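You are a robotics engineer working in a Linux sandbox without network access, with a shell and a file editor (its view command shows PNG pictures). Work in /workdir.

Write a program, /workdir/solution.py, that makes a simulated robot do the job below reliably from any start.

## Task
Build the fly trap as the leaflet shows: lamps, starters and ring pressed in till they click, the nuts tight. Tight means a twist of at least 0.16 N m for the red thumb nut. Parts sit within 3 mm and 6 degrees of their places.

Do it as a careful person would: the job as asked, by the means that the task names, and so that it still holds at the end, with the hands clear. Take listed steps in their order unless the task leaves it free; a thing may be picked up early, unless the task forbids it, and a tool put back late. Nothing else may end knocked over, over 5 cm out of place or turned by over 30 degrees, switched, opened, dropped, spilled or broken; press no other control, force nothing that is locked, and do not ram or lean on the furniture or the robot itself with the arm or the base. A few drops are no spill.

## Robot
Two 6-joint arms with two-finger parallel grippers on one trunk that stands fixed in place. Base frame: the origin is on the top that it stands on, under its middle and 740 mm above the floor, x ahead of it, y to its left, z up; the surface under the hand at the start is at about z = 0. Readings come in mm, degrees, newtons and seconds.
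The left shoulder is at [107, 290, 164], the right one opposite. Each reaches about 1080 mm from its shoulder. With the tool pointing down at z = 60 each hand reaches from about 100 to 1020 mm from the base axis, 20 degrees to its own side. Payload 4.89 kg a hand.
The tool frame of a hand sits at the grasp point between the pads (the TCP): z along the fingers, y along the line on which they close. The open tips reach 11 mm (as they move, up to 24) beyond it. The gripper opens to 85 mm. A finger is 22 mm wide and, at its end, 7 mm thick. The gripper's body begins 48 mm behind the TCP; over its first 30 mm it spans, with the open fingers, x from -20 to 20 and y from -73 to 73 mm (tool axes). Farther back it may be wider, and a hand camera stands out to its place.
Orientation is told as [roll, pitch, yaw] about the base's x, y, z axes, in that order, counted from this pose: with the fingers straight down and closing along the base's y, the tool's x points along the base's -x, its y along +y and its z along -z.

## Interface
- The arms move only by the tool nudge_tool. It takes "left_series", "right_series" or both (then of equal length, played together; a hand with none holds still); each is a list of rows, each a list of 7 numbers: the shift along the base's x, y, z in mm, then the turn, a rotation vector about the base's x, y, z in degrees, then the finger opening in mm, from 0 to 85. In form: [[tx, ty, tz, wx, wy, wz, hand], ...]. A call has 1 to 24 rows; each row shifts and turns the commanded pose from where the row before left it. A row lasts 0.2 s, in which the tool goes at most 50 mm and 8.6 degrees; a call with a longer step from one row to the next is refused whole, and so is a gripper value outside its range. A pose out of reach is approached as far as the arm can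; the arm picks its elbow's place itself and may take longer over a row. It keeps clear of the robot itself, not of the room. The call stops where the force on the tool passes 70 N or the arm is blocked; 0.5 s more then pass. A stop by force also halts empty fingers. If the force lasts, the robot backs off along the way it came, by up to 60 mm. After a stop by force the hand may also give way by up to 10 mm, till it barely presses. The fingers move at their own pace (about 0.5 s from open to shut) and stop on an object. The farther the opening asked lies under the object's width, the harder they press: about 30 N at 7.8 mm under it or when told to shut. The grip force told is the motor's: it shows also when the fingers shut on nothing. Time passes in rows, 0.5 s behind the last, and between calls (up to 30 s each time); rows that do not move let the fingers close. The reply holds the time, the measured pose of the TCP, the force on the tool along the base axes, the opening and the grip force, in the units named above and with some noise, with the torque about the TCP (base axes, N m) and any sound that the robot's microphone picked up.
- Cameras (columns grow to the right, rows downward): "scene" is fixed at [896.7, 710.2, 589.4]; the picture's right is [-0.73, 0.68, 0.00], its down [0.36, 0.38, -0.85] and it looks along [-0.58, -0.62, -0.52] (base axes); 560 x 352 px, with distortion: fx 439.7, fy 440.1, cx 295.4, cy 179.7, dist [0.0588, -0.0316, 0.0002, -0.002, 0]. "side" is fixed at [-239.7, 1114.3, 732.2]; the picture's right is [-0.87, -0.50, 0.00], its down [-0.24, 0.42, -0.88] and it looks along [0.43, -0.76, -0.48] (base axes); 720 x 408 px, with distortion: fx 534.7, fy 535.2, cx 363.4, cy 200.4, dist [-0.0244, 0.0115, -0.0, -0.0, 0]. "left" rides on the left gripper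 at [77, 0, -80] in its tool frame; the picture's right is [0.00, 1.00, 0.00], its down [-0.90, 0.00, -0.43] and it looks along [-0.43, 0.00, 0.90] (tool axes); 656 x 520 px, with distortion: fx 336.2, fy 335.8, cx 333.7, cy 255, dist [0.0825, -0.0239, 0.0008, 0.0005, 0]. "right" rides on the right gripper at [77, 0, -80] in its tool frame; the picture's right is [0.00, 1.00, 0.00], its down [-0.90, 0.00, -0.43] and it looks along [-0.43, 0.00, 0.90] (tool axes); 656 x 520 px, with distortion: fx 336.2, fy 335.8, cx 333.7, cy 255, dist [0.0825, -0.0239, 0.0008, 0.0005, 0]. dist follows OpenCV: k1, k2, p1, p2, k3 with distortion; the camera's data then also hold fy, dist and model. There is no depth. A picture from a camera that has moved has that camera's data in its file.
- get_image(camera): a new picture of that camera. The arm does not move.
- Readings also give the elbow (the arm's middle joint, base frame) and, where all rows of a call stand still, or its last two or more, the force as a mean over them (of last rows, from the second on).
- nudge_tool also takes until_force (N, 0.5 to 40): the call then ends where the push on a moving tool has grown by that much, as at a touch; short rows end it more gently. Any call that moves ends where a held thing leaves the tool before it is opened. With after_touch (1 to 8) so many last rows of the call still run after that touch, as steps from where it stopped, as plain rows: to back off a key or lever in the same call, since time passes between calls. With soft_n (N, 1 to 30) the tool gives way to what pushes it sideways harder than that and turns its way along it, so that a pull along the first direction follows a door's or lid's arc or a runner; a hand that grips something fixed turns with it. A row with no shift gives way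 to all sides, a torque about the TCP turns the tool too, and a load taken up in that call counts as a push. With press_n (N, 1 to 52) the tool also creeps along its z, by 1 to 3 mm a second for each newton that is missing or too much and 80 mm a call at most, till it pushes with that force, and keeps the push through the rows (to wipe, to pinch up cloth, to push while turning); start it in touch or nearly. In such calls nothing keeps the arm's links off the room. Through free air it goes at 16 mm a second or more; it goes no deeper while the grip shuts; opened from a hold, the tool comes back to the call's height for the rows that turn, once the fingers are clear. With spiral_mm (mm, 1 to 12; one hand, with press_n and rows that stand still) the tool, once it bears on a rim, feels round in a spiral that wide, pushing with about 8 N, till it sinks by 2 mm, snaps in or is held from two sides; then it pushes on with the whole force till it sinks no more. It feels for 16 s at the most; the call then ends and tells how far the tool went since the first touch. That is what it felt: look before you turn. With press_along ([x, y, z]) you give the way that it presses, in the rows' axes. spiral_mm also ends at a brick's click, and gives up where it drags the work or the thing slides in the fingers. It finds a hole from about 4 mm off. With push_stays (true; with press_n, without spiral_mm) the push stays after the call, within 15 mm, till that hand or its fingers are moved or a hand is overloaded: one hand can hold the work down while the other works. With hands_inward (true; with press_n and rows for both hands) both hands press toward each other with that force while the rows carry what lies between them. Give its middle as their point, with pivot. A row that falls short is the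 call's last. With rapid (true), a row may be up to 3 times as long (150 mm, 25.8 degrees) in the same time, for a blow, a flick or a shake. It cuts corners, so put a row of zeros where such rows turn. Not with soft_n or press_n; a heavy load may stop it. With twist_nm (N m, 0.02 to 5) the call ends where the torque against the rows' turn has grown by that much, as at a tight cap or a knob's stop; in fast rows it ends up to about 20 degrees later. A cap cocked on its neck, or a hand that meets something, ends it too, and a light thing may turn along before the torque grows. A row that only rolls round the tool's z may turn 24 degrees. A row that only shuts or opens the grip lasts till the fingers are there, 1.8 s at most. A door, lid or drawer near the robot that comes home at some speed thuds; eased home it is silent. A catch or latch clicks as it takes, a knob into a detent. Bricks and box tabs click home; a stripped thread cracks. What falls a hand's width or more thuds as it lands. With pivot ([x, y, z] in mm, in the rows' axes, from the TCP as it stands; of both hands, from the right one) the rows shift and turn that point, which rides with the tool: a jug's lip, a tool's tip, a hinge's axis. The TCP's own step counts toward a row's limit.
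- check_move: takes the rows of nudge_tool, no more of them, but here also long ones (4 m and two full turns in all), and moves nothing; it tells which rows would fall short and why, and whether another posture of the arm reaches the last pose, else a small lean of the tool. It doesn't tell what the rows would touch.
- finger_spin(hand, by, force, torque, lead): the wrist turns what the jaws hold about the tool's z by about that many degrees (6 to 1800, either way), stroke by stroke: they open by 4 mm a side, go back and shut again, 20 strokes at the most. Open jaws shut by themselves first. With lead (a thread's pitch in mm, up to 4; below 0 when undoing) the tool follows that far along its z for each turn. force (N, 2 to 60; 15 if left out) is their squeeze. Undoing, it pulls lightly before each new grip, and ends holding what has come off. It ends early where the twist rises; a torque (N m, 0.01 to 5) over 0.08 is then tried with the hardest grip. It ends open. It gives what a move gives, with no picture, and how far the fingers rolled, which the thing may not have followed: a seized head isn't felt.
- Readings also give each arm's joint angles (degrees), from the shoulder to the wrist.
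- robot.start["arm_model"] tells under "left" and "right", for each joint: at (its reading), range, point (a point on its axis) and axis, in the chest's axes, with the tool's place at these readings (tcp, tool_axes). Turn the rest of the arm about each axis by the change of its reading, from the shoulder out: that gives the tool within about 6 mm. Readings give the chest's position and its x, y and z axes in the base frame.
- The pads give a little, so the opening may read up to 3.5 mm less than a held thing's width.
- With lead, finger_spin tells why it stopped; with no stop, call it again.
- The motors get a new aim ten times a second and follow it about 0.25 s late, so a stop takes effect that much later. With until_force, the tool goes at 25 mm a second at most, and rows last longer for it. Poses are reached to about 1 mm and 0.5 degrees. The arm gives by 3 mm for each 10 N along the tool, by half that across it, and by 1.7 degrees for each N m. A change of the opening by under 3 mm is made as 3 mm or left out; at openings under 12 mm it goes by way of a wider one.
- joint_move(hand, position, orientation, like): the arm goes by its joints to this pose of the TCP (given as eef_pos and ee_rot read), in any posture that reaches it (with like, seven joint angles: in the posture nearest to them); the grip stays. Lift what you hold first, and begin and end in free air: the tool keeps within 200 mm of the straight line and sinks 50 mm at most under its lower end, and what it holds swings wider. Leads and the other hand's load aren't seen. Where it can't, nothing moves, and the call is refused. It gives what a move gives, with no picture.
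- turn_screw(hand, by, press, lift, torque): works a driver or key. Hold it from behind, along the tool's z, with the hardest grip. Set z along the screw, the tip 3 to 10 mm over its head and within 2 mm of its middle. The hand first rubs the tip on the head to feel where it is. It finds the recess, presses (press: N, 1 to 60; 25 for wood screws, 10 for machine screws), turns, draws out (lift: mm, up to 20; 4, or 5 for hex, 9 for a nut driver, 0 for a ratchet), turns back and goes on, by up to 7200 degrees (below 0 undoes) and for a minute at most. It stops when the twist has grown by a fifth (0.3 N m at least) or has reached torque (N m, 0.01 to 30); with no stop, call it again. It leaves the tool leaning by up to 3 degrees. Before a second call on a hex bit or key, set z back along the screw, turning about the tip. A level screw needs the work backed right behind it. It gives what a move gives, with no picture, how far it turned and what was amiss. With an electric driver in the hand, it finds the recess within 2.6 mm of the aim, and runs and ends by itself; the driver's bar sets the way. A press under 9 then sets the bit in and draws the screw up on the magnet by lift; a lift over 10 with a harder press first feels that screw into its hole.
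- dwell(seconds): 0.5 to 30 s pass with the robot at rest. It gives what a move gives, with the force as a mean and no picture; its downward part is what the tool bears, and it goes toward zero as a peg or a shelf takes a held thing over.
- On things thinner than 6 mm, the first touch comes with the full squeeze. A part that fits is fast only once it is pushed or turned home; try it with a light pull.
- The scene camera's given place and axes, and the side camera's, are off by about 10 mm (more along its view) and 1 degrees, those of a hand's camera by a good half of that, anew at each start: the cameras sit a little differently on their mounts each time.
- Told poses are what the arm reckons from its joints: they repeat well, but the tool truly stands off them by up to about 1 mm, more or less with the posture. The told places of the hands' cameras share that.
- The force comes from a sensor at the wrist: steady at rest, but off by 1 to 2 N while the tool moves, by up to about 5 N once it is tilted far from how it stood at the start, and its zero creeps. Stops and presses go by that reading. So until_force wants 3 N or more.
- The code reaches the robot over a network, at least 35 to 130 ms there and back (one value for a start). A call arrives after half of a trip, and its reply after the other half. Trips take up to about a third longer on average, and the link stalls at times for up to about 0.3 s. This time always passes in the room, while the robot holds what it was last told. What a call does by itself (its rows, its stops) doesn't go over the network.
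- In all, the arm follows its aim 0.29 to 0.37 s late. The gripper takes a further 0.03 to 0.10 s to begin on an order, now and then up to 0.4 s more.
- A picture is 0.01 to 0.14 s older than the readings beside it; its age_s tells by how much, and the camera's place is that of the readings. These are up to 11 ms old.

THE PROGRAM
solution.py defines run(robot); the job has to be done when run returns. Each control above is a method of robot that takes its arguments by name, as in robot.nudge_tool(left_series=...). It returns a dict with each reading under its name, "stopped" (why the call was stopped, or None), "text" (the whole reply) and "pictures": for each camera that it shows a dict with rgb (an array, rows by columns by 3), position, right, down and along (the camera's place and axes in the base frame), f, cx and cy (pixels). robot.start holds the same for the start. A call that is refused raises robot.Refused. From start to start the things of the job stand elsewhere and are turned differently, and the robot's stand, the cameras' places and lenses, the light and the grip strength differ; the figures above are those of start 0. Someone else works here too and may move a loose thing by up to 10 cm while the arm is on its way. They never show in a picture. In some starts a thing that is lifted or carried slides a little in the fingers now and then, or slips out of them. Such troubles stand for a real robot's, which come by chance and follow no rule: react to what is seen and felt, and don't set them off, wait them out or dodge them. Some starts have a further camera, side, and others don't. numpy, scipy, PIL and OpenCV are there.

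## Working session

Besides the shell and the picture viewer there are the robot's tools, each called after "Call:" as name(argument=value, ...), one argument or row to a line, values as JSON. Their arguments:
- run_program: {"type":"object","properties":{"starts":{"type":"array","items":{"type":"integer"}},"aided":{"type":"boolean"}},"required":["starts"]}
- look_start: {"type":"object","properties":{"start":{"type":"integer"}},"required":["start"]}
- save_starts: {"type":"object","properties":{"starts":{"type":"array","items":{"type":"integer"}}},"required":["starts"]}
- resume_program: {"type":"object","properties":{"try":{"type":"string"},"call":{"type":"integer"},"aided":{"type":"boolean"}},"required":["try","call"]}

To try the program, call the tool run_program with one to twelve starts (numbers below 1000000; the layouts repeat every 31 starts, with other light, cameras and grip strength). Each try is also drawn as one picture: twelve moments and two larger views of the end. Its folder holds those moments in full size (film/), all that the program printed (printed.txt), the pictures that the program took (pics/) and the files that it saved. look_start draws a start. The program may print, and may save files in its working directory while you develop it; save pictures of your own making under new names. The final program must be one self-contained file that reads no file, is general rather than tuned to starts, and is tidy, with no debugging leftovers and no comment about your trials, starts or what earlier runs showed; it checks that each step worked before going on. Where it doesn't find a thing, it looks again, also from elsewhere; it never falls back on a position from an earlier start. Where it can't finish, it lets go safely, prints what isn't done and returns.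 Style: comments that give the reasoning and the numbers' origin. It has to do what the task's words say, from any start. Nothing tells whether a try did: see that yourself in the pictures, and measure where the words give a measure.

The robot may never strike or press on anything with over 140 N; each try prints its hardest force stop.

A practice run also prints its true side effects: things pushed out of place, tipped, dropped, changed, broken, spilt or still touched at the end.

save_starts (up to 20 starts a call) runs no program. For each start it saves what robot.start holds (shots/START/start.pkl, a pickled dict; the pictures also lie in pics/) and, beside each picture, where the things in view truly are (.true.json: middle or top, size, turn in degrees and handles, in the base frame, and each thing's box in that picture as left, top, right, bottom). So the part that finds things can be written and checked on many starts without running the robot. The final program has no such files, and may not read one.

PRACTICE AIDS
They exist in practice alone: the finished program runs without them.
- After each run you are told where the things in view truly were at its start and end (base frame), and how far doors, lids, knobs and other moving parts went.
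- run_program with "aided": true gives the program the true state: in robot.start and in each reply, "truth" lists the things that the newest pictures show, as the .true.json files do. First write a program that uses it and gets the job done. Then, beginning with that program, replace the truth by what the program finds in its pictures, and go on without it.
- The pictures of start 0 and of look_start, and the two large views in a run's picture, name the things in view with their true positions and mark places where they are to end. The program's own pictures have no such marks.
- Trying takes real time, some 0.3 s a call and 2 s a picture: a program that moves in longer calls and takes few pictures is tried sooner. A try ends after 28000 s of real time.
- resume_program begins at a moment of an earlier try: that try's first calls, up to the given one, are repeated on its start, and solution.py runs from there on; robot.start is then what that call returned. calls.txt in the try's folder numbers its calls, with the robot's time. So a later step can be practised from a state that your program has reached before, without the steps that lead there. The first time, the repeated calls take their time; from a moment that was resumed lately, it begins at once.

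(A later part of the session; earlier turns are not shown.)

```bash
cd /workdir && cat src/c_shapes.py src/d_body.py src/a_geometry.py
```

```text
# ----------------------------------------------------------------------------
# The kit. All sizes were measured on it with the calibrated hand cameras.
# Each part's frame has z up as it stands in the trap, and the origin under its middle.
# The base's x points from the tray's opening to the card, its y along the long side.
# ----------------------------------------------------------------------------
DECK = 45.0
ROD_TOP = 170.0
RODS = [(x, y) for x in (53.0, -53.0) for y in (93.0, -93.0)]
SOCKET_X, LAMP_Y, STARTER_Y, SLOT_X = -8.0, 26.8, 66.0, 27.9
WOOD = (0.6, 0.0, -0.6, 0)


def base_shape():
    marks = [rectangle(8.8, 3.0, DECK, -34.0, (k - 3.5) * 11.73, 2.9) for k in range(8)]    # vents
    marks += [rectangle(7.05, 8.95, DECK, SOCKET_X, y) for y in (LAMP_Y, -LAMP_Y)]
    marks += [circle(11.5, DECK, SOCKET_X, y) for y in (STARTER_Y, -STARTER_Y)]
    marks += [rectangle(10.4, 10.4, DECK, x, y) for x, y in RODS]
    marks += [rectangle(1.5, 65.7, DECK, SLOT_X)]
    pieces = [Mark(mark, DARK, [0]) for mark in marks] + [Hull(block(70, 110, 27, DECK, 2), BRIGHT, [0])]
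    pieces += [Hull(lathe((3, ROD_TOP - 14), (3, ROD_TOP), x=x, y=y), GREY, range(5)) for x, y in RODS]
    rods = [(x - 3, x + 3, y - 3, y + 3, DECK, ROD_TOP) for x, y in RODS]
    return Shape(pieces, Boxes.spanning((-70, 70, -110, 110, 0, DECK), *rods))


def tray_shape():
    box = np.vstack([rectangle(39.2, 43.8, 0.3, radius=4), rectangle(40, 45.1, 17, radius=4)])
    return Shape([Hull(box, ORANGE, [0]), Hull(block(12.8, 6.7, 0.5, 19.7, 1.5, x=-52.8), ORANGE, [1])],
                 Boxes.spanning((-40, 40, -45, 45, 0, 17), (-66, -40, -7, 7, 0, 20)))


def lamp_shape():
    tubes = [Hull(lathe((6, 27.3), (6, 96), (4.2, 100.5), (2.1, 102), y=y), BLUE, [2]) for y in (7.4, -7.4)]
    return Shape([Hull(block(6.7, 8.6, 0, 9.5, 0.7), GREY, [0]), Hull(block(9.2, 18, 9.5, 27.3, 2.5), GREY, [1])]
                 + tubes, Boxes.spanning((-6.5, 6.5, -8.5, 8.5, 0, 9.5), (-9.5, 9.5, -18, 18, 9.5, 27.3),
                                         (-6, 6, -13.4, 13.4, 27.3, 102)))


def starter_shape():
    return Shape([Hull(lathe((9, 0), (10.55, 1.5), (10.55, 34.5), (9, 36)), GREEN, [0])],
                 Boxes.spanning((-10.5, 10.5, -10.5, 10.5, 0, 36)))


def ring_shape():
    angles = np.radians(np.arange(-50, 231, 4))
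    line = np.c_[np.zeros(len(angles)), 13.9 * np.cos(angles), 33 + 13.9 * np.sin(angles)]
    return Shape([Hull(lathe((3.7, 0), (5, 2.5), (5, 13.8)), DARK, [0]),
                  Hull(lathe((8.8, 13.8), (8.8, 18.2)), DARK, [1]), Tube(line, 3.3, DARK, [2])],
                 Boxes.spanning((-5, 5, -5, 5, 0, 13.8), (-8, 8, -8, 8, 13.8, 18.2), (-3.3, 3.3, -16, 16, 19.5, 50)))


def nut_shape():
    bore = (-1.0, 0.0, 0.0, 0)
    return Shape([Hull(lathe((7.5, 0), (11.8, 4), (11.8, 13.9), (10.7, 15)), RED, [0]), Mark(circle(3.3, 15), bore, [0]),
                  Mark(circle(3.3, 0)[::-1], bore, [0])], Boxes.spanning((-11, 11, -11, 11, 0, 15)))


def post_shape():
    side = np.array([[10, -9.5, 0], [10, -2.65, 0], [6, -2.65, 0], [6, 2.65, 0], [10, 2.65, 0], [10, 9.5, 0]])
    section = np.vstack([apply(turn(z=90 * k), side) for k in range(4)])
    ends = [Mark(section + 112 * Z, GREY, [0]), Mark(circle(3.4, 112), DARK, [0]),
            Mark(section[::-1], GREY, [0]), Mark(circle(3.4, 0)[::-1], DARK, [0])]
    return Shape(ends + [Hull(block(9.9, 9.9, 0, 112), GREY, [0])], Boxes.spanning((-10, 10, -10, 10, 0, 112)))


def panel_shape(thickness, width, height, tint):
    return Shape([Hull(block(thickness / 2, width / 2, 0, height), tint, [0])],
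                 Boxes.spanning((-thickness / 2, thickness / 2, -width / 2, width / 2, 0, height)))


def roof_shape():
    pieces = [Hull(block(71.8, 111.8, 0, 4), GREY, [0]), Mark(circle(5.4, 23), DARK, [0, 1])]
    pieces += [Mark(circle(3.5, 4, x, y), DARK, [0]) for x, y in RODS]
    return Shape(pieces, Boxes.spanning((-72, 72, -112, 112, 0, 4), (-22, 22, -60, 60, 4, 23)))


def board_shape(half_x, half_y, height):
    return Shape([Hull(block(half_x, half_y, 0, height, 2), WOOD, [0])],
                 Boxes.spanning((-half_x, half_x, -half_y, half_y, 0, height)))


def easel_shape():
    """The leaflet, 425 x 297 mm, leans back by 30 degrees; its stand fills the room behind.
    Only its lowest 40 mm are looked for, since the rest smears on a map of the table."""
    lean = shift(-11, 0, 5) @ turn(y=30)
    face = Boxes.spanning((-1, 8, -213, 213, -5, 40), (-1, 60, -213, 213, 40, 298)).at(lean)
    return Shape([Hull(apply(lean, block(0.5, 212.5, 0, 40)), BRIGHT, [0, 2])],
                 face + Boxes.spanning((55, 190, -213, 213, 0, 110)))


SHAPES = {
    "base": base_shape(), "tray": tray_shape(), "lamp": lamp_shape(), "starter": starter_shape(),
    "card": panel_shape(3, 130, 105, YELLOW), "post": post_shape(),
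    "wide grille": panel_shape(4, 172, 106, DARK), "narrow grille": panel_shape(4, 92, 106, DARK),
    "roof": roof_shape(), "nut": nut_shape(), "ring": ring_shape(),
    "panel board": board_shape(67.5, 117.6, 22), "post board": board_shape(24.5, 124.4, 17),
    "block": board_shape(19.5, 19.5, 20), "easel": easel_shape(),
}
# The two racks: a board, and where the parts stand in it.
RACKS = {
    "panel rack": [("panel board", shift()), ("card", shift(-18, 0, 6)), ("narrow grille", shift(-54, 61, 6)),
                   ("narrow grille", shift(-54, -61, 6)), ("wide grille", shift(18, 0, 6)),
                   ("wide grille", shift(54, 0, 6))],
    "post rack": [("post board", shift())] + [("post", shift(0, y, 16)) for y in (2, 38, 74, 110)],
}


def rack_shape(kind, tell_tales):
    """A full rack. The board looks the same turned half round; the tell-tale marks on its load don't."""
    board = SHAPES[RACKS[kind][0][0]]
    return Shape(board.pieces + tell_tales, sum((SHAPES[part].boxes.at(pose) for part, pose in RACKS[kind]), Boxes()))


SHAPES["panel rack"] = rack_shape("panel rack", [Hull(block(1.5, 65, 60, 111, x=-18), YELLOW, range(6))])
SHAPES["post rack"] = rack_shape("post rack", [Mark(rectangle(8, 9, 16, y=y), DARK, [0]) for y in (-35, -95)]
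                                 + [Mark(circle(3.4, 128, y=y), DARK, range(5)) for y in (2, 38, 74, 110)])


class Thing:
    """A part or a piece of furniture."""

    def __init__(self, kind, pose, support=None):
        self.kind, self.shape, self.pose = kind, SHAPES[kind], pose
        self.support = support      # the rack that it stands in, or the base once it is built in
        self.rested = pose          # where it was last picked up
        self.tried = []             # the arms and holds that have been used on it

    def boxes(self):
        return self.shape.boxes.at(self.pose)

    def middle(self):
        corners = self.shape.boxes.corners()
        return apply(self.pose, (corners.min(0) + corners.max(0)) / 2)
# ----------------------------------------------------------------------------
# The robot's body. Link lengths and joint ranges come from robot.start["arm_model"],
# the gripper's outline from pictures of one hand taken by the other.
# ----------------------------------------------------------------------------
DOWN = np.diag([-1.0, 1.0, -1.0, 1.0])                      # the tool at roll, pitch, yaw 0
MOUNT = shift(77, 0, -80) @ turn(y=-25.5) @ turn(z=90)      # a hand camera's nominal pose in the tool frame
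UPPER_ARM, FOREARM, SIDE_STEP, WRIST_LINK, WRIST_TO_TCP = 425.0, 392.0, 134.0, 100.0, 242.0
# A few degrees inside the true ranges. The elbow stops where the wrist comes near the upper arm,
# and the fifth joint stays 25 degrees from its singular ends.
JOINT_LOW = np.array([-165, -90, 10, -60, 25, -170.0])
JOINT_HIGH = np.array([165, 108, 156, 268, 155, 170.0])
# The camera mast between the arms leans back by 13 degrees, and may bear a head.
MAST = (Boxes.spanning((-105, 48, -48, 48, 0, 125), (-200, -40, -70, 70, 760, 900))
        + Boxes.spanning((-22, 22, -22, 22, 0, 760)).at(shift(-5, 0, 110) @ turn(y=-13)))
TABLE_NEAR, TABLE_FAR, TABLE_WIDTH = -50.0, 750.0, 1300.0


def tip_reach(opening):
    """How far the fingertips stand beyond the TCP: they swing on 57.5 mm links, from 11 mm open to 24 mm shut."""
    return math.sqrt(57.5 ** 2 - (opening / 2 - 5.65) ** 2) - 33.1


def finger_boxes(opening):
    tip, inner = tip_reach(opening), opening / 2
    return Boxes.spanning(*[(-11, 11, s * inner, s * (inner + 13.5), tip - 38, tip) for s in (1, -1)])


def hand_boxes(opening):
    """The gripper behind its fingers: linkage, palm, body, and (last) the camera and the box opposite it."""
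    tip, inner = tip_reach(opening), opening / 2
    linkage = [(-19, 19, s * inner, s * (inner + wide), tip - back, tip - front)
               for s in (1, -1) for wide, front, back in ((29, 38, 55), (42, 55, 72))]
    return Boxes.spanning(*linkage, (-20, 20, -73, 73, -100, -48), (-38, 38, -38, 38, -165, -95),
                          (-62, -20, -19, 19, -120, -74), (30, 106, -19, 19, -130, -74))


def pads_shape(opening):
    """The two finger pads as the hand's own camera sees them; their front corners are cut off by 3 mm."""
    tip, inner = tip_reach(opening), opening / 2
    side = [(11, tip - 37.5), (11, tip - 3.5), (10, tip - 1), (7.5, tip)]
    pads = [Hull([(a * x, s * y, z) for x, z in side for a in (1, -1) for y in (inner, inner + 7)], GREY, [k])
            for k, s in enumerate((1, -1))]
    spans = [(-11, 11, s * inner, s * (inner + 7), tip - 38, tip) for s in (1, -1)]
    spans += [(-10, 10, s * (inner + 7), s * (inner + 14), tip - 38, tip - 3) for s in (1, -1)]
    return Shape(pads, Boxes.spanning(*spans) + hand_boxes(opening)[:4])


def balls_along(start, end, radius):
    count = 2 + int(norm(end - start) / (0.7 * radius))
    return np.c_[np.linspace(start, end, count), np.full(count, radius)]


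class Posture:
    """An arm at given joint angles. `sign` is 1 for the left arm and -1 for its mirror image on the right."""

    def __init__(self, sign, joints):
        self.sign, self.joints = sign, np.array(joints, float)
        pan, shoulder, elbow, wrist, bend, roll = self.joints
        swing = turn(z=-sign * pan)
        ahead, inward = swing[:3, 0], -sign * swing[:3, 1]
        pitched = swing @ turn(y=shoulder + elbow - wrist)
        self.tool = pitched @ turn(x=sign * (bend - 90)) @ turn(z=sign * roll) @ DOWN

        def leaning(angle):
            return math.sin(math.radians(angle)) * ahead + math.cos(math.radians(angle)) * Z

        root = np.array([60.0, 420.0 * sign, 164.0])
        knee = root + UPPER_ARM * leaning(shoulder)
        end = knee + FOREARM * leaning(shoulder + elbow)
        link, point = pitched[:3, 0], self.tool[:3, 2]
        centre = end + SIDE_STEP * inward + WRIST_LINK * link
        self.tool[:3, 3] = centre + WRIST_TO_TCP * point
        # Column, shoulder and upper arm; elbow and forearm; the three wrist housings.
        self.links = [(root - 150 * Z, root + 10 * Z, 66), (root, root + 145 * inward, 62),
                      (root + 138 * inward, knee + 138 * inward, 52),
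                      (knee + 145 * inward, knee + 10 * inward, 60), (knee + 7 * inward, end + 7 * inward, 42),
                      (end - 10 * inward, end + SIDE_STEP * inward, 43),
                      (end + SIDE_STEP * inward - 20 * link, centre, 43), (centre - 20 * point, centre + 90 * point, 43)]

    @staticmethod
    def reaching(sign, tool):
        """The elbow-up posture with the tool at this pose, or None."""
        wrist = tool[:3, 3] - WRIST_TO_TCP * tool[:3, 2] - [60.0, 420.0 * sign, 164.0]
        radius = math.hypot(wrist[0], wrist[1])
        if radius < SIDE_STEP + 25:
            return None
        swing = heading(wrist) + sign * math.degrees(math.asin(SIDE_STEP / radius))
        rest = turn(z=-swing) @ tool @ DOWN
        pitch = math.atan2(rest[0, 2], rest[2, 2])
        bend = -math.degrees(math.asin(np.clip(rest[1, 2], -1, 1)))
        roll = math.degrees(math.atan2(rest[1, 0], rest[1, 1]))
        out = math.sqrt(radius ** 2 - SIDE_STEP ** 2) - WRIST_LINK * math.cos(pitch)
        up = wrist[2] + WRIST_LINK * math.sin(pitch)
        cosine = (out ** 2 + up ** 2 - UPPER_ARM ** 2 - FOREARM ** 2) / (2 * UPPER_ARM * FOREARM)
        if abs(cosine) >= 1:
            return None
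        elbow = math.acos(cosine)
        shoulder = math.atan2(out, up) - math.atan2(FOREARM * math.sin(elbow), UPPER_ARM + FOREARM * cosine)
        joints = np.array([wrap(-sign * swing), *np.degrees([shoulder, elbow, shoulder + elbow - pitch]),
                           90 + sign * bend, sign * roll])
        return Posture(sign, joints) if ((joints > JOINT_LOW) & (joints < JOINT_HIGH)).all() else None

    def balls(self, first=0, last=8):
        return np.vstack([balls_along(*link) for link in self.links[first:last]])

    def boxes(self):
        """The links as boxes, to tell what they hide from a camera."""
        starts, ends, radii = (np.array(column, float) for column in zip(*self.links))
        along = unit(ends - starts)
        across = unit(np.cross(along, [0.48, 0.6, 0.64]))
        return Boxes((starts + ends) / 2, np.c_[radii, radii, norm(ends - starts, axis=1) / 2 + radii],
                     np.stack([across, np.cross(along, across), along], axis=2))


def ball_gap(one, two):
    return (norm(one[:, None, :3] - two[None, :, :3], axis=2) - one[:, None, 3] - two[None, :, 3]).min()
import itertools
import math

import cv2
import numpy as np
from scipy.ndimage import maximum_filter
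from scipy.optimize import least_squares
from scipy.spatial.transform import Rotation

# ----------------------------------------------------------------------------
# Poses (4 x 4 matrices, mm and degrees) and boxes
# ----------------------------------------------------------------------------
X, Y, Z = np.eye(3)
inv = np.linalg.inv
norm = np.linalg.norm


def frame(position=(0, 0, 0), axes=None):
    pose = np.eye(4)
    pose[:3, 3] = position
    if axes is not None:
        pose[:3, :3] = axes
    return pose


def shift(x=0.0, y=0.0, z=0.0):
    return frame((x, y, z))


def turn(x=0.0, y=0.0, z=0.0):
    """Pose turned by this rotation vector."""
    return frame(axes=cv2.Rodrigues(np.radians([x, y, z], dtype=float))[0])


def displaced(values):
    """Pose from three shifts and a rotation vector."""
    return shift(*values[:3]) @ turn(*values[3:6])


def apply(pose, points):
    return np.asarray(points, float) @ pose[:3, :3].T + pose[:3, 3]


def unit(vectors):
    return vectors / np.maximum(norm(vectors, axis=-1, keepdims=True), 1e-9)


def rotation_between(start, end):
    """Rotation vector, in the outer frame, that turns one pose into another."""
    return Rotation.from_matrix(end[:3, :3] @ start[:3, :3].T).as_rotvec(degrees=True)


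def heading(vector):
    return math.degrees(math.atan2(vector[1], vector[0]))


def angle_between(a, b):
    return math.degrees(math.acos(np.clip(unit(a) @ unit(b), -1, 1)))


def wrap(angle, period=360.0):
    return (angle + period / 2) % period - period / 2


CORNERS = np.array(list(itertools.product((-1, 1), repeat=3)), float)


class Boxes:
    """Oriented boxes, for both collision and line-of-sight tests."""

    def __init__(self, middles=(), halves=(), axes=None):
        self.middles = np.reshape(middles, (-1, 3)).astype(float)
        self.halves = np.reshape(halves, (-1, 3)).astype(float)
        self.axes = np.tile(np.eye(3), (len(self), 1, 1)) if axes is None else axes

    @staticmethod
    def spanning(*spans):
        """From (x0, x1, y0, y1, z0, z1) rows."""
        spans = np.reshape(spans, (-1, 3, 2)).astype(float)
        return Boxes(spans.mean(2), abs(spans[..., 1] - spans[..., 0]) / 2)

    def __len__(self):
        return len(self.middles)

    def __add__(self, other):
        return Boxes(np.vstack([self.middles, other.middles]), np.vstack([self.halves, other.halves]),
                     np.vstack([self.axes, other.axes]))

    def __getitem__(self, which):
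        return Boxes(self.middles[which], self.halves[which], self.axes[which].reshape(-1, 3, 3))

    def at(self, pose):
        return Boxes(apply(pose, self.middles), self.halves, pose[:3, :3] @ self.axes)

    def grown(self, margin):
        return Boxes(self.middles, np.maximum(self.halves + margin, 0.05), self.axes)

    def corners(self):
        local = CORNERS[None] * self.halves[:, None]
        return (local @ self.axes.transpose(0, 2, 1) + self.middles[:, None]).reshape(-1, 3)

    def local(self, points):
        return (points[None] - self.middles[:, None]) @ self.axes

    def hide(self, eye, points, beyond=1.0):
        """[box, point]: the box cuts the line of sight (slab test), up to `beyond` times its length."""
        start = self.local(eye[None])
        way = self.local(points) - start
        way = np.where(abs(way) < 1e-9, 1e-9, way)
        one, two = (-self.halves[:, None] - start) / way, (self.halves[:, None] - start) / way
        enter, leave = np.minimum(one, two).max(2), np.maximum(one, two).min(2)
        return (enter < leave) & (enter < beyond) & (leave > 0)

    def gap_to_balls(self, balls):
        """Least distance to balls given as (x, y, z, radius) rows."""
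        if not len(self) or not len(balls):
            return math.inf
        outside = abs(self.local(balls[:, :3])) - self.halves[:, None]
        return (norm(np.maximum(outside, 0), axis=2) + np.minimum(outside.max(2), 0) - balls[:, 3]).min()

    def gap(self, other, care=40.0):
        """Least gap to other boxes along the 15 separating axes; at most `care`."""
        if not len(self) or not len(other):
            return care
        i, j = np.nonzero(norm(np.maximum(abs(other.local(self.middles)) - other.halves[:, None], 0), axis=2).T
                          < norm(self.halves, axis=1)[:, None] + care)
        if not len(i):
            return care
        a, b = self.axes[i].transpose(0, 2, 1), other.axes[j].transpose(0, 2, 1)
        crossed = np.cross(a[:, :, None], b[:, None]).reshape(-1, 9, 3)
        crossed = np.where(norm(crossed, axis=2, keepdims=True) > 1e-3, unit(crossed), a[:, :1])
        tried = np.concatenate([a, b, crossed], axis=1)
        apart = abs(tried @ (self.middles[i] - other.middles[j])[..., None])
        apart -= abs(tried @ self.axes[i]) @ self.halves[i][..., None]
        apart -= abs(tried @ other.axes[j]) @ other.halves[j][..., None]
        return min(care, apart.max(1).min())
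```

```bash
cd /workdir && cat src/b_edges.py; cat dev/hook.py dev/main.py dev/args.py dev/build.py
```

```text
# ----------------------------------------------------------------------------
# Shapes and their edges in a picture
# ----------------------------------------------------------------------------
# A tint weighs R, G, B (the table reads 1, 1, 1) so that the inside of an edge scores higher than the
# outside. A fourth entry of 1 accepts an edge of either sense, where the background can be anything.
DARK = (-0.33, -0.34, -0.33, 0)
BRIGHT = (0.33, 0.34, 0.33, 0)
GREY = (0.33, 0.34, 0.33, 1)
GREEN = (-1.0, 1.3, -0.3, 0)
RED = (0.7, -0.7, 0.0, 0)
ORANGE = (0.7, -0.2, -0.5, 0)
YELLOW = (-0.3, 0.8, -0.5, 0)
BLUE = (-0.8, -0.2, 1.0, 0)


def along_polygon(corners, step):
    """Points about `step` apart on a closed polygon, with the way that it runs there."""
    ways = np.roll(corners, -1, 0) - corners
    lengths = norm(ways, axis=1)
    ends = np.cumsum(lengths)
    count = max(8, int(ends[-1] / step))
    at = (np.arange(count) + 0.5) * ends[-1] / count
    side = np.searchsorted(ends, at)
    tangents = unit(ways[side])
    return corners[side] + tangents * (at - ends[side] + lengths[side])[:, None], tangents


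class Hull:
    """The outline of a convex piece. `own` lists the shape's boxes that the piece itself fills."""

    def __init__(self, points, tint, own=()):
        self.points, self.tint, self.own = np.asarray(points, float), tint, own

    def edges(self, eye, step):
        middle = self.points.mean(0)
        ahead = unit(middle - eye)
        right = unit(np.cross(ahead, np.eye(3)[abs(ahead).argmin()]))
        seen = (self.points - eye) @ np.array([right, np.cross(ahead, right), ahead]).T
        if seen[:, 2].min() < 5:
            return np.zeros((3, 0, 3))
        rim = cv2.convexHull((seen[:, :2] / seen[:, 2:] * 1000).astype(np.float32), returnPoints=False).ravel()
        points, tangents = along_polygon(self.points[rim], step)
        # Stretches that run almost along the line of sight shrink to a dot in the picture.
        normals = np.cross(tangents, unit(points - eye))
        keep = norm(normals, axis=1) > 0.35
        normals = unit(normals) * np.sign(((points - middle) * normals).sum(1))[:, None]
        return points[keep], tangents[keep], normals[keep]


class Tube:
    """Both outlines of a round bar or ring, given points on its middle line."""

    def __init__(self, line, radius, tint, own=()):
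        self.line, self.radius, self.tint, self.own = np.asarray(line, float), radius, tint, own

    def edges(self, eye, step):
        tangents = unit(np.gradient(self.line, axis=0))
        normals = np.cross(tangents, unit(self.line - eye))
        keep = norm(normals, axis=1) > 0.2
        keep[np.arange(len(keep)) % max(1, round(step / norm(self.line[1] - self.line[0]))) > 0] = False
        line, tangents, normals = self.line[keep], tangents[keep], unit(normals[keep])
        normals = np.vstack([normals, -normals])
        return np.vstack([line, line]) + normals * self.radius, np.vstack([tangents, tangents]), normals


class Mark:
    """A closed, flat outline on a face: a hole's rim or a print. It runs anticlockwise as seen from outside."""

    def __init__(self, corners, tint, own=()):
        self.corners, self.tint, self.own = np.asarray(corners, float), tint, own
        self.facing = unit(np.cross(self.corners, np.roll(self.corners, -1, 0)).sum(0))

    def edges(self, eye, step):
        points, tangents = along_polygon(self.corners, step)
        keep = unit(eye - points) @ self.facing > 0.2
        return points[keep], tangents[keep], np.cross(tangents, self.facing)[keep]


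def circle(radius, z, x=0.0, y=0.0, count=24):
    angles = np.arange(count) * 2 * math.pi / count
    return np.c_[x + radius * np.cos(angles), y + radius * np.sin(angles), np.full(count, z)]


def rectangle(half_x, half_y, z, x=0.0, y=0.0, radius=0.0):
    arcs = circle(radius, z, count=12)[[[0, 1, 2, 3], [3, 4, 5, 6], [6, 7, 8, 9], [9, 10, 11, 0]]]
    signs = np.array([[1, 1, 0], [-1, 1, 0], [-1, -1, 0], [1, -1, 0]])
    points = arcs + (signs * [half_x - radius, half_y - radius, 0] + [x, y, 0])[:, None]
    return points.reshape(-1, 3) if radius else points[:, 0]


def block(half_x, half_y, z0, z1, radius=0.0, x=0.0, y=0.0):
    """Corner points of a box whose edges are rounded by `radius`."""
    levels = [(z0, 1.0), (z0 + 0.3 * radius, 0.3), (z0 + radius, 0.0),
              (z1 - radius, 0.0), (z1 - 0.3 * radius, 0.3), (z1, 1.0)] if radius else [(z0, 0), (z1, 0)]
    return np.vstack([rectangle(half_x - k * radius, half_y - k * radius, z, x, y, radius * (1 - k))
                      for z, k in levels])


def lathe(*profile, x=0.0, y=0.0):
    """Points of a round body from (radius, z) pairs."""
    return np.vstack([circle(radius, z, x, y) for radius, z in profile])


def upright(z0, z1, x=0.0, y=0.0):
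    return np.linspace((x, y, z0), (x, y, z1), int(z1 - z0) + 1)


class Shape:
    """What a thing looks like (pieces) and the room that it takes (boxes)."""

    def __init__(self, pieces, boxes):
        self.pieces, self.boxes = pieces, boxes

    def edges(self, eye, step):
        """Points, tangents, outward normals and tints of the edges that the shape itself leaves in view."""
        found = []
        for piece in self.pieces:
            points, tangents, normals = piece.edges(eye, step)
            others = self.boxes[[k for k in range(len(self.boxes)) if k not in piece.own]]
            # An outline that has more of the shape right behind it doesn't show the tint's contrast.
            behind = 1.0 if isinstance(piece, Mark) else 9.0
            keep = ~others.hide(eye, points + 0.7 * normals, behind).any(0)
            found.append(np.c_[points, tangents, normals, np.tile(piece.tint, (len(points), 1))][keep])
        found = np.vstack(found)
        return found[:, :3], found[:, 3:6], found[:, 6:9], found[:, 9:]


class Shot:
    """A hand camera's picture, with colours scaled so that the grey table reads about 1, 1, 1."""

    def __init__(self, picture, eye, tool, opening):
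        self.eye, self.tool, self.opening = eye, tool, opening
        self.lens = np.array([[picture["f"], 0, picture["cx"]],
                              [0, picture.get("fy", picture["f"]), picture["cy"]], [0, 0, 1.0]])
        self.distortion = np.array(picture.get("dist", np.zeros(5)), float)
        rgb = picture["rgb"].astype(np.float32)
        some = rgb[::4, ::4].reshape(-1, 3)
        greyish = some[(some.min(1) > 0.62 * some.max(1)) & (some.min(1) > 40)]
        white = np.median(greyish, 0) if len(greyish) > 200 else np.full(3, 90.0)
        self.rgb = cv2.GaussianBlur(rgb / white.astype(np.float32), (0, 0), 0.6)
        self.height, self.width = rgb.shape[:2]

    def pixels(self, seen):
        """Pixels of points given in the camera's frame (OpenCV's lens model)."""
        depth = np.maximum(seen[..., 2], 1e-3)
        # Beyond a slope of 1.5 a point is far outside the picture, where the polynomial folds back.
        x, y = np.clip(seen[..., 0] / depth, -1.5, 1.5), np.clip(seen[..., 1] / depth, -1.5, 1.5)
        k1, k2, p1, p2, k3 = self.distortion
        r2 = np.minimum(x * x + y * y, 2.0)
        radial = 1 + r2 * (k1 + r2 * (k2 + r2 * k3))
        u = x * radial + 2 * p1 * x * y + p2 * (r2 + 2 * x * x)
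        v = y * radial + p1 * (r2 + 2 * y * y) + 2 * p2 * x * y
        return np.stack([u * self.lens[0, 0] + self.lens[0, 2], v * self.lens[1, 1] + self.lens[1, 2]], -1)

    def project(self, points):
        return self.pixels(apply(inv(self.eye), points))

    def rays(self, pixels):
        flat = cv2.undistortPoints(np.reshape(pixels, (-1, 1, 2)).astype(float), self.lens, self.distortion)
        return np.c_[flat.reshape(-1, 2), np.ones(len(flat))] @ self.eye[:3, :3].T

    def on_level(self, pixels, z):
        rays = self.rays(pixels)
        return self.eye[:3, 3] + rays * (z - self.eye[2, 3]) / np.minimum(rays[:, 2:], -1e-3)

    def inside(self, pixels, border):
        return ((pixels > border) & (pixels < np.array([self.width, self.height]) - 1 - border)).all(-1)

    def colours(self, pixels):
        pixels = pixels.astype(np.float32)
        return cv2.remap(self.rgb, pixels[..., 0], pixels[..., 1], cv2.INTER_CUBIC, borderMode=cv2.BORDER_REPLICATE)


class Trace:
    """A shape's edge points in one shot, each with the edge strength found along its normal."""
    STEP = 0.5    # px between samples along a normal

    def __init__(self, shot, shape, place, blinds, values, reach):
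        self.shot, self.place = shot, place
        seen_from = place(values)
        eye = inv(seen_from)[:3, 3]
        spacing = 3.0 * max(norm(shape.boxes.middles.mean(0) - eye), 80.0) / shot.lens[0, 0]
        points, tangents, normals, tints = shape.edges(eye, spacing)
        seen = apply(seen_from, points)
        pixels = shot.pixels(seen)
        keep = shot.inside(pixels, 4) & (seen[:, 2] > 20) & ~blinds.hide(np.zeros(3), seen).any(0)
        self.points, self.start, tints = points[keep], pixels[keep], tints[keep]
        along = unit(self.pixels(values, tangents[keep] * 0.1) - self.start)
        outward = self.pixels(values, normals[keep] * 0.1) - self.start
        self.normals = unit(outward - along * (outward * along).sum(1, keepdims=True))
        self.offsets = np.arange(-reach, reach + 0.01, self.STEP)
        self.strength = np.zeros((len(self.points), len(self.offsets)))
        if len(self.points):
            wider = np.arange(-reach - 1, reach + 1.01, self.STEP)
            spots = self.start[:, None] + self.normals[:, None] * wider[:, None]
            colours = sum(shot.colours(spots + k * along[:, None]) for k in (-1, 0, 1)) / 3
            # In the shade the same edge has less contrast, so it counts up to twice.
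            level = (colours * tints[:, None, :3]).sum(2) / np.clip(colours.max(2).max(1, keepdims=True), 0.5, 1)
            fall = level[:, :-4] + level[:, 1:-3] - level[:, 3:-1] - level[:, 4:]
            self.strength = np.where(tints[:, 3:] > 0, abs(fall), fall) / 2

    def pixels(self, values, offsets=0.0):
        return self.shot.pixels(apply(self.place(values), self.points + offsets))

    def moved(self, values):
        """How far each point has moved along its normal since the trace was taken."""
        return ((self.pixels(values) - self.start) * self.normals).sum(1)

    def edges(self, spread):
        """Offset of the likeliest edge for each point, to a fraction of a pixel, and a weight of 0 to 1."""
        s = self.strength
        peaks = np.zeros(s.shape, bool)
        peaks[:, 1:-1] = (s[:, 1:-1] >= s[:, :-2]) & (s[:, 1:-1] > s[:, 2:])
        merit = np.where(peaks, clearness(s) * np.exp(-0.5 * (self.offsets / spread) ** 2), 0)
        best, rows = np.clip(merit.argmax(1), 1, s.shape[1] - 2), np.arange(len(s))
        before, top, after = s[rows, best - 1], s[rows, best], s[rows, best + 1]
        fraction = np.clip(0.5 * (before - after) / np.minimum(before - 2 * top + after, -1e-6), -0.5, 0.5)
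        return self.offsets[best] + fraction * self.STEP, np.where(merit.max(1) > 0, clearness(top), 0)


def clearness(strength):
    """0 for grain (under 0.03 of the table's brightness), rising toward 1 for a plain edge."""
    above = np.maximum(strength - 0.03, 0)
    return above / (above + 0.08)


class Fit:
    """Moves shapes until their edges lie on those in the pictures.

    A job is (shot, shape, place, blinds): place(values) is the shape's pose in the camera's frame, and blinds
    are the boxes, in that frame, that may hide it. `sigma` says how far each value may stray from 0.
    `sweep` maps a few values to (range, step) for a first exhaustive search, which steps over false edges.
    """
    EDGE_NOISE = 1.0    # px; neighbouring points share their errors, so this is well above one point's scatter

    def __init__(self, jobs, sigma, sweep=None, start=None):
        self.jobs, self.sigma = jobs, np.array(sigma, float)
        self.values = np.zeros(len(sigma)) if start is None else np.array(start, float)
        self.count, self.share, self.shares, self.doubt = 0, 0.0, [0.0] * len(jobs), self.sigma
        if sweep:
            self.search(sweep)
        for reach in (4.0, 3.0, 2.0, 2.0):
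            self.refine(reach)

    def trace(self, reach):
        return [Trace(*job, self.values, reach) for job in self.jobs]

    def slopes(self, traces):
        here = np.concatenate([t.moved(self.values) for t in traces])
        nudged = [np.concatenate([t.moved(self.values + step) for t in traces])
                  for step in 0.01 * np.eye(len(self.values))]
        return here, (np.array(nudged) - here).T / 0.01

    def search(self, sweep):
        slopes = self.slopes(self.trace(1.0))[1][:, list(sweep)]
        if not len(slopes):
            return
        widest = norm(slopes * [span for span, _ in sweep.values()], axis=1)
        reach = float(min(40, math.ceil(np.percentile(widest, 90)) + 2))
        merit = clearness(np.vstack([t.strength for t in self.trace(reach)])).astype(np.float32)
        merit = cv2.GaussianBlur(merit, (7, 1), 1.2)
        grid = np.array(list(itertools.product(*[np.linspace(-span, span, 2 * round(span / step) + 1)
                                                 for span, step in sweep.values()])))
        some = np.arange(0, len(merit), 1 + len(merit) // 300)
        columns = np.rint((grid @ slopes[some].T + reach) / Trace.STEP).astype(int)
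        scores = merit[some, np.clip(columns, 0, merit.shape[1] - 1)].mean(1)
        scores -= 0.01 * ((grid / [span for span, _ in sweep.values()]) ** 2).sum(1)
        self.values[list(sweep)] += grid[scores.argmax()]

    def refine(self, reach):
        traces = self.trace(reach)
        found = [t.edges(reach / 1.5) for t in traces]
        targets, weights = (np.concatenate(column) for column in zip(*found))
        self.count = len(targets)
        if self.count < 5:
            return
        for _ in range(3):
            here, slopes = self.slopes(traces)
            trust = weights / (1 + ((targets - here) / (reach / 4)) ** 2) ** 2 / self.EDGE_NOISE ** 2
            stiffness = slopes.T @ (slopes * trust[:, None]) + np.diag(self.sigma ** -2.0)
            self.values += np.linalg.solve(stiffness, slopes.T @ (trust * (targets - here))
                                           - self.values / self.sigma ** 2)
        matched = [(abs(at - t.moved(self.values)) < 1.0) & (weight > 0.25) for t, (at, weight) in zip(traces, found)]
        self.shares = [m.mean() if len(m) else 0.0 for m in matched]
        self.share = np.concatenate(matched).mean()
        self.doubt = np.sqrt(np.diag(inv(stiffness)))
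# ---- development hook (not part of the final program) ----
import pickle as _pk, time as _tm, traceback as _tb, os as _os
np.set_printoptions(precision=2,suppress=True,linewidth=170)
class Rec:
    """Wraps the robot: counts calls and records replies."""
    def __init__(s,robot,n=0):
        s._r=robot; s.start=robot.start; s.Refused=robot.Refused; s.n=n; s.t=robot.start['time']; s.f=open('calls.pkl','wb'); s.last={k:v for k,v in robot.start.items() if k not in ('pictures','truth')}
        _pk.dump(('start',{}, {k:v for k,v in robot.start.items() if k!='pictures'}),s.f)
    def __getattr__(s,name):
        if name.startswith('__'): raise AttributeError(name)
        fn=getattr(s._r,name)
        def call(**kw):
            s.n+=1
            r=fn(**kw); s.t=r.get('time',s.t); q=dict(r)
            if r.get('pictures'):
                q['pictures']={c:{k:v for k,v in p.items() if k!='rgb'} for c,p in r['pictures'].items()}
                for c,p in r['pictures'].items(): cv2.imwrite(f'c{s.n:04d}_{c}.png',p['rgb'][...,::-1])
            if 'left_eef_pos' in q: s.last={k:v for k,v in q.items() if k not in ('pictures','truth')}
            _pk.dump((name,kw,q),s.f); s.f.flush()
            return r
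        return call
    def __getstate__(s): return {}
REC=None
def log(*a):
    print(f'[{REC.n} {REC.t:.0f}s]',*a,flush=True)
_LOG=None
def log(*a):
    global _LOG
    _LOG=_LOG or open('log.txt','w')
    print(f'[{REC.n} {REC.t:.0f}s c{_tm.process_time():.0f}]',*a,file=_LOG,flush=True)
_look=Arm.look
SHOTS=[]
def _look2(self):
    s=_look(self); s.n=REC.n
    SHOTS.append((REC.n,self.name,s.tool,s.opening,s.robot.middles,s.robot.halves,s.robot.axes))
    _pk.dump(SHOTS,open('shots.pkl','wb')); return s
Arm.look=_look2
_fit=Fit.__init__
def _fit2(self,jobs,sigma,sweep=None,start=None):
    _fit(self,jobs,sigma,sweep,start)
    if VERBOSE: log('   fit',[getattr(j[0],'n',None) for j in jobs],np.array(self.shares),self.count,self.values)
VERBOSE=True
Fit.__init__=_fit2
def save_state(shop,name):
    for a in shop.arms: a.robot=None
    st=dict(n=REC.n,reply=REC.last,wall=shop.wall,things=[dict(kind=t.kind,pose=t.pose,rested=t.rested,support=shop.things.index(t.support) if t.support in shop.things else None) for t in shop.things],
            arms=[dict(fix=a.camera_fix,asked=a.asked,grip=a.grip,held=shop.things.index(a.held) if a.held else None,hold=getattr(a,'hold',None).__dict__ if a.held else None) for a in shop.arms])
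    for a in shop.arms: a.robot=REC
    _pk.dump(st,open(f'state_{name}.pkl','wb')); log('STATE',name,REC.n)
def load_state(robot,path):
    global REC
    st=_pk.load(open('/workdir/runs/'+path,'rb')); REC=Rec(robot,st['n']); shop=Workshop(REC); shop.wall=st['wall']; shop.unseen=Boxes()
    for d in st['things']:
        t=Thing(d['kind'],d['pose']); t.__dict__.update(d); shop.things.append(t)
    shop.base=[t for t in shop.things if t.kind=='base'][0]
    for t in shop.things: t.support=shop.base if getattr(t,'on_base',None) is not None else None if t.support is None else shop.things[t.support]
    for a,d in zip(shop.arms,st['arms']):
        a.camera_fix,a.asked,a.grip=d['fix'],d['asked'],d['grip']
        if d['held'] is not None: a.held=shop.things[d['held']]; a.hold=Hold.__new__(Hold); a.hold.__dict__.update(d['hold'])
    return shop
def _overlay(fit):
    ims={}
    for t in fit.trace(2.0):
        s=t.shot; at,w=t.edges(1.3); k=id(s)
        if k not in ims: ims[k]=cv2.resize(np.clip(s.rgb**0.7*130,0,255).astype(np.uint8)[...,::-1],None,fx=1.5,fy=1.5,interpolation=cv2.INTER_CUBIC)
        for p,o,ww in zip(t.start,at,w):
            q=((p+0.5)*1.5-0.5)*8; cv2.circle(ims[k],(int(q[0]),int(q[1])),7,(0,255,0) if abs(o)<1 and ww>0.25 else (0,0,255),-1,cv2.LINE_AA,3)
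    return np.hstack(list(ims.values()))
import sys as _sys
def _fit2(self,jobs,sigma,sweep=None,start=None):
    _fit(self,jobs,sigma,sweep,start)
    f=_sys._getframe(1); who=f.f_code.co_name; up=f.f_back.f_code.co_name
    if up=='find' or who=='calibrate' or not VERBOSE: return
    log('   ',who,'<',up,sorted({getattr(j[0],'n',0) for j in jobs}),np.array(self.shares),self.count,self.values[:6],'+-',self.doubt[:6])
    if self.count: cv2.imwrite(f'f{REC.n:04d}_{who}_{getattr(jobs[0][0],"n",0)}.jpg',_overlay(self))
Fit.__init__=_fit2
_call=Arm.call
_SKIP=('time','left_','right_','chest','left joints','right joints','head pan','stops so far')
def _call2(self,control,**kw):
    r=_call(self,control,**kw)
    extra=[l for l in r['text'].split('\n') if l and not l.startswith(_SKIP)]
    extra=[l.replace("the force on the tool changed by as much as was asked; the commanded pose now lies on the row's line, as far along as the tool got",'touch') for l in extra]
    extra=[l[:70] for l in extra]
    if extra and not (len(extra)==1 and extra[0].endswith('touch')): log('  >',self.name,control,extra)
    return r
Arm.call=_call2
def rel(shop,arm):
    p=inv(shop.base.pose)@arm.tool@arm.grip
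    return np.r_[p[:3,3],Rotation.from_matrix(p[:3,:3]).as_rotvec(degrees=True)]
def guarded(fn):
    def run(robot):
        try: fn(robot)
        except Exception: log(_tb.format_exc()[-700:])
    return run
def of(shop,kind): return [t for t in shop.things if t.kind==kind and t.support is not shop.base]
def F(shop,arm): return shop.base.pose[:3,:3].T@arm.force
def say(shop,arm,tag=''): log(tag,rel(shop,arm),'F',F(shop,arm),'T',arm.torque,'op',arm.opening)
def probe(shop,arm,way,force=3,pace=0.5,back=True,tag='probe'):
    start=arm.aim; d=shop.base.pose[:3,:3]@np.array(way,float)
    hit=arm.feel(frame(d)@arm.aim,force,pace); arm.nudge(np.zeros((3,6))); say(shop,arm,f'{tag} {way} hit={hit}')
    if back: arm.glide(start,4)
    return hit
def truth(cam,*names):
    r=REC.get_image(camera=cam.name if hasattr(cam,'name') else cam)
    for t in r.get('truth',[]):
        if any(n in t['name'] for n in names): log('   TRUE',[v for k,v in t.items() if 'box' not in k])
def traced(name,after=None):
    fn=globals()[name]
    def wrapper(*a,**k):
        r=fn(*a,**k)
        if after: after(r,*a)
        return r
    globals()[name]=wrapper
traced('advance',lambda r,shop,arm,seat,to,force,pace: r is not False and r is not np.False_ and log(f'   stop on way to {to:.0f}: out {still_out(shop,arm,seat):.1f}',rel(shop,arm),'F',F(shop,arm)))
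traced('hover',lambda r,shop,arm,seat: log('  hover',arm.name,'watched',r[1],rel(shop,arm)))
traced('pick',lambda arm,shop,thing,*a: log('  picked',arm.name,arm.opening,'cost',round(arm.hold.cost,1),'F',arm.force))
def sides(shop,arm,d=3):
    for w in ((d,0,0),(-d,0,0),(0,d,0),(0,-d,0)): probe(shop,arm,w,3,0.4)
def curve(shop,arm,n,step=1.0,limit=40):
    for k in range(n):
        arm.sounds=''; arm.nudge([np.r_[0,0,-step,0,0,0]]+[np.zeros(6)]*2); say(shop,arm,'curve')
        if arm.force[2]>limit: break
# dev main: the real run(), logged; SPIN=False leaves the nuts loose on the rods; FROM resumes a state
_run=run
def print(*a,**k):
    if k.get('file'): return __import__('builtins').print(*a,**k)
    log('PRINT',*a); __import__('builtins').print(*a)
_insist=insist
def insist(shop,seat,step,*a):
    global SHOP; SHOP=shop
    k=SEATS.index(seat); log('SEAT',k,seat.kind,step.__name__,'real',round(_tm.time()-T0))
    if k>=LAST: raise Lost('dev stop')
    if step.__name__=='build_in': save_state(shop,f'before{k}')
    def logged(*b):
        try: return step(*b)
        except Trouble:
            log(' / '.join(f'{f.name}:{f.lineno}' for f in _tb.extract_tb(_sys.exc_info()[2])[1:])); save_state(shop,f'trouble{REC.n}'); raise
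    return _insist(shop,seat,logged,*a)
_survey=survey
def survey(shop):
    _survey(shop); log('wall',shop.wall,'base',shop.base.pose[:3,3],heading(shop.base.pose[:3,0]))
    for t in shop.things[1:]:
        if t.kind in KIT or 'board' in t.kind: log('  ',t.kind,t.middle().round())
traced('look_at_seat',lambda r,*a: log(f'  seat out {r:.1f}'))
traced('find_again',lambda r,shop,t: log('  found',t.kind,t.middle(),t.pose[2,:3]))
traced('set_down',lambda r,shop,arm,*a: log('  set down',arm.name,arm.tool[:3,3]))
traced('drag',lambda r,shop,t,*a: log('  dragged',t.kind,t.middle()))
traced('hand_over',lambda r,shop,*a: log('  handed to',r.name,r.opening))
if not SPIN:
    def tighten(shop,arm): return True
    _las=look_at_seat
    def look_at_seat(shop,arm,thing,seat,*a): return _las(shop,arm,thing,seat,*a)-7*(seat.kind=='nut')
T0=_tm.time()
def run(robot):
    global REC,SEATS
    try:
        if FROM:
            shop=load_state(robot,FROM)
            try:
                for seat in SEATS[FIRST:]: insist(shop,seat,build_in,seat)
            except (Trouble,Lost) as t: print('Stopped',t)
            clear_hands(shop)
        else:
            REC=Rec(robot); _run(REC)
    except Exception: log(_tb.format_exc()[-1500:]); print('CRASH')
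    log('END real',round(_tm.time()-T0))
FROM,FIRST,LAST,SPIN=None,0,99,False
#!/usr/bin/env python3
"""build.py [dev_main.py]  -> solution.py ; with an argument, the dev hook and that main are appended."""
import glob,sys
parts=[open(f).read().rstrip('\n') for f in sorted(glob.glob('/workdir/src/*.py'))]
if len(sys.argv)>1:
    parts+=[open('/workdir/dev/hook.py').read()]+[open(f).read() for f in sys.argv[1:]]
open('/workdir/solution.py','w').write('\n\n\n'.join(parts)+'\n')
compile(open('/workdir/solution.py').read(),'solution.py','exec')
print('built',sum(p.count('\n') for p in parts),'lines')
```

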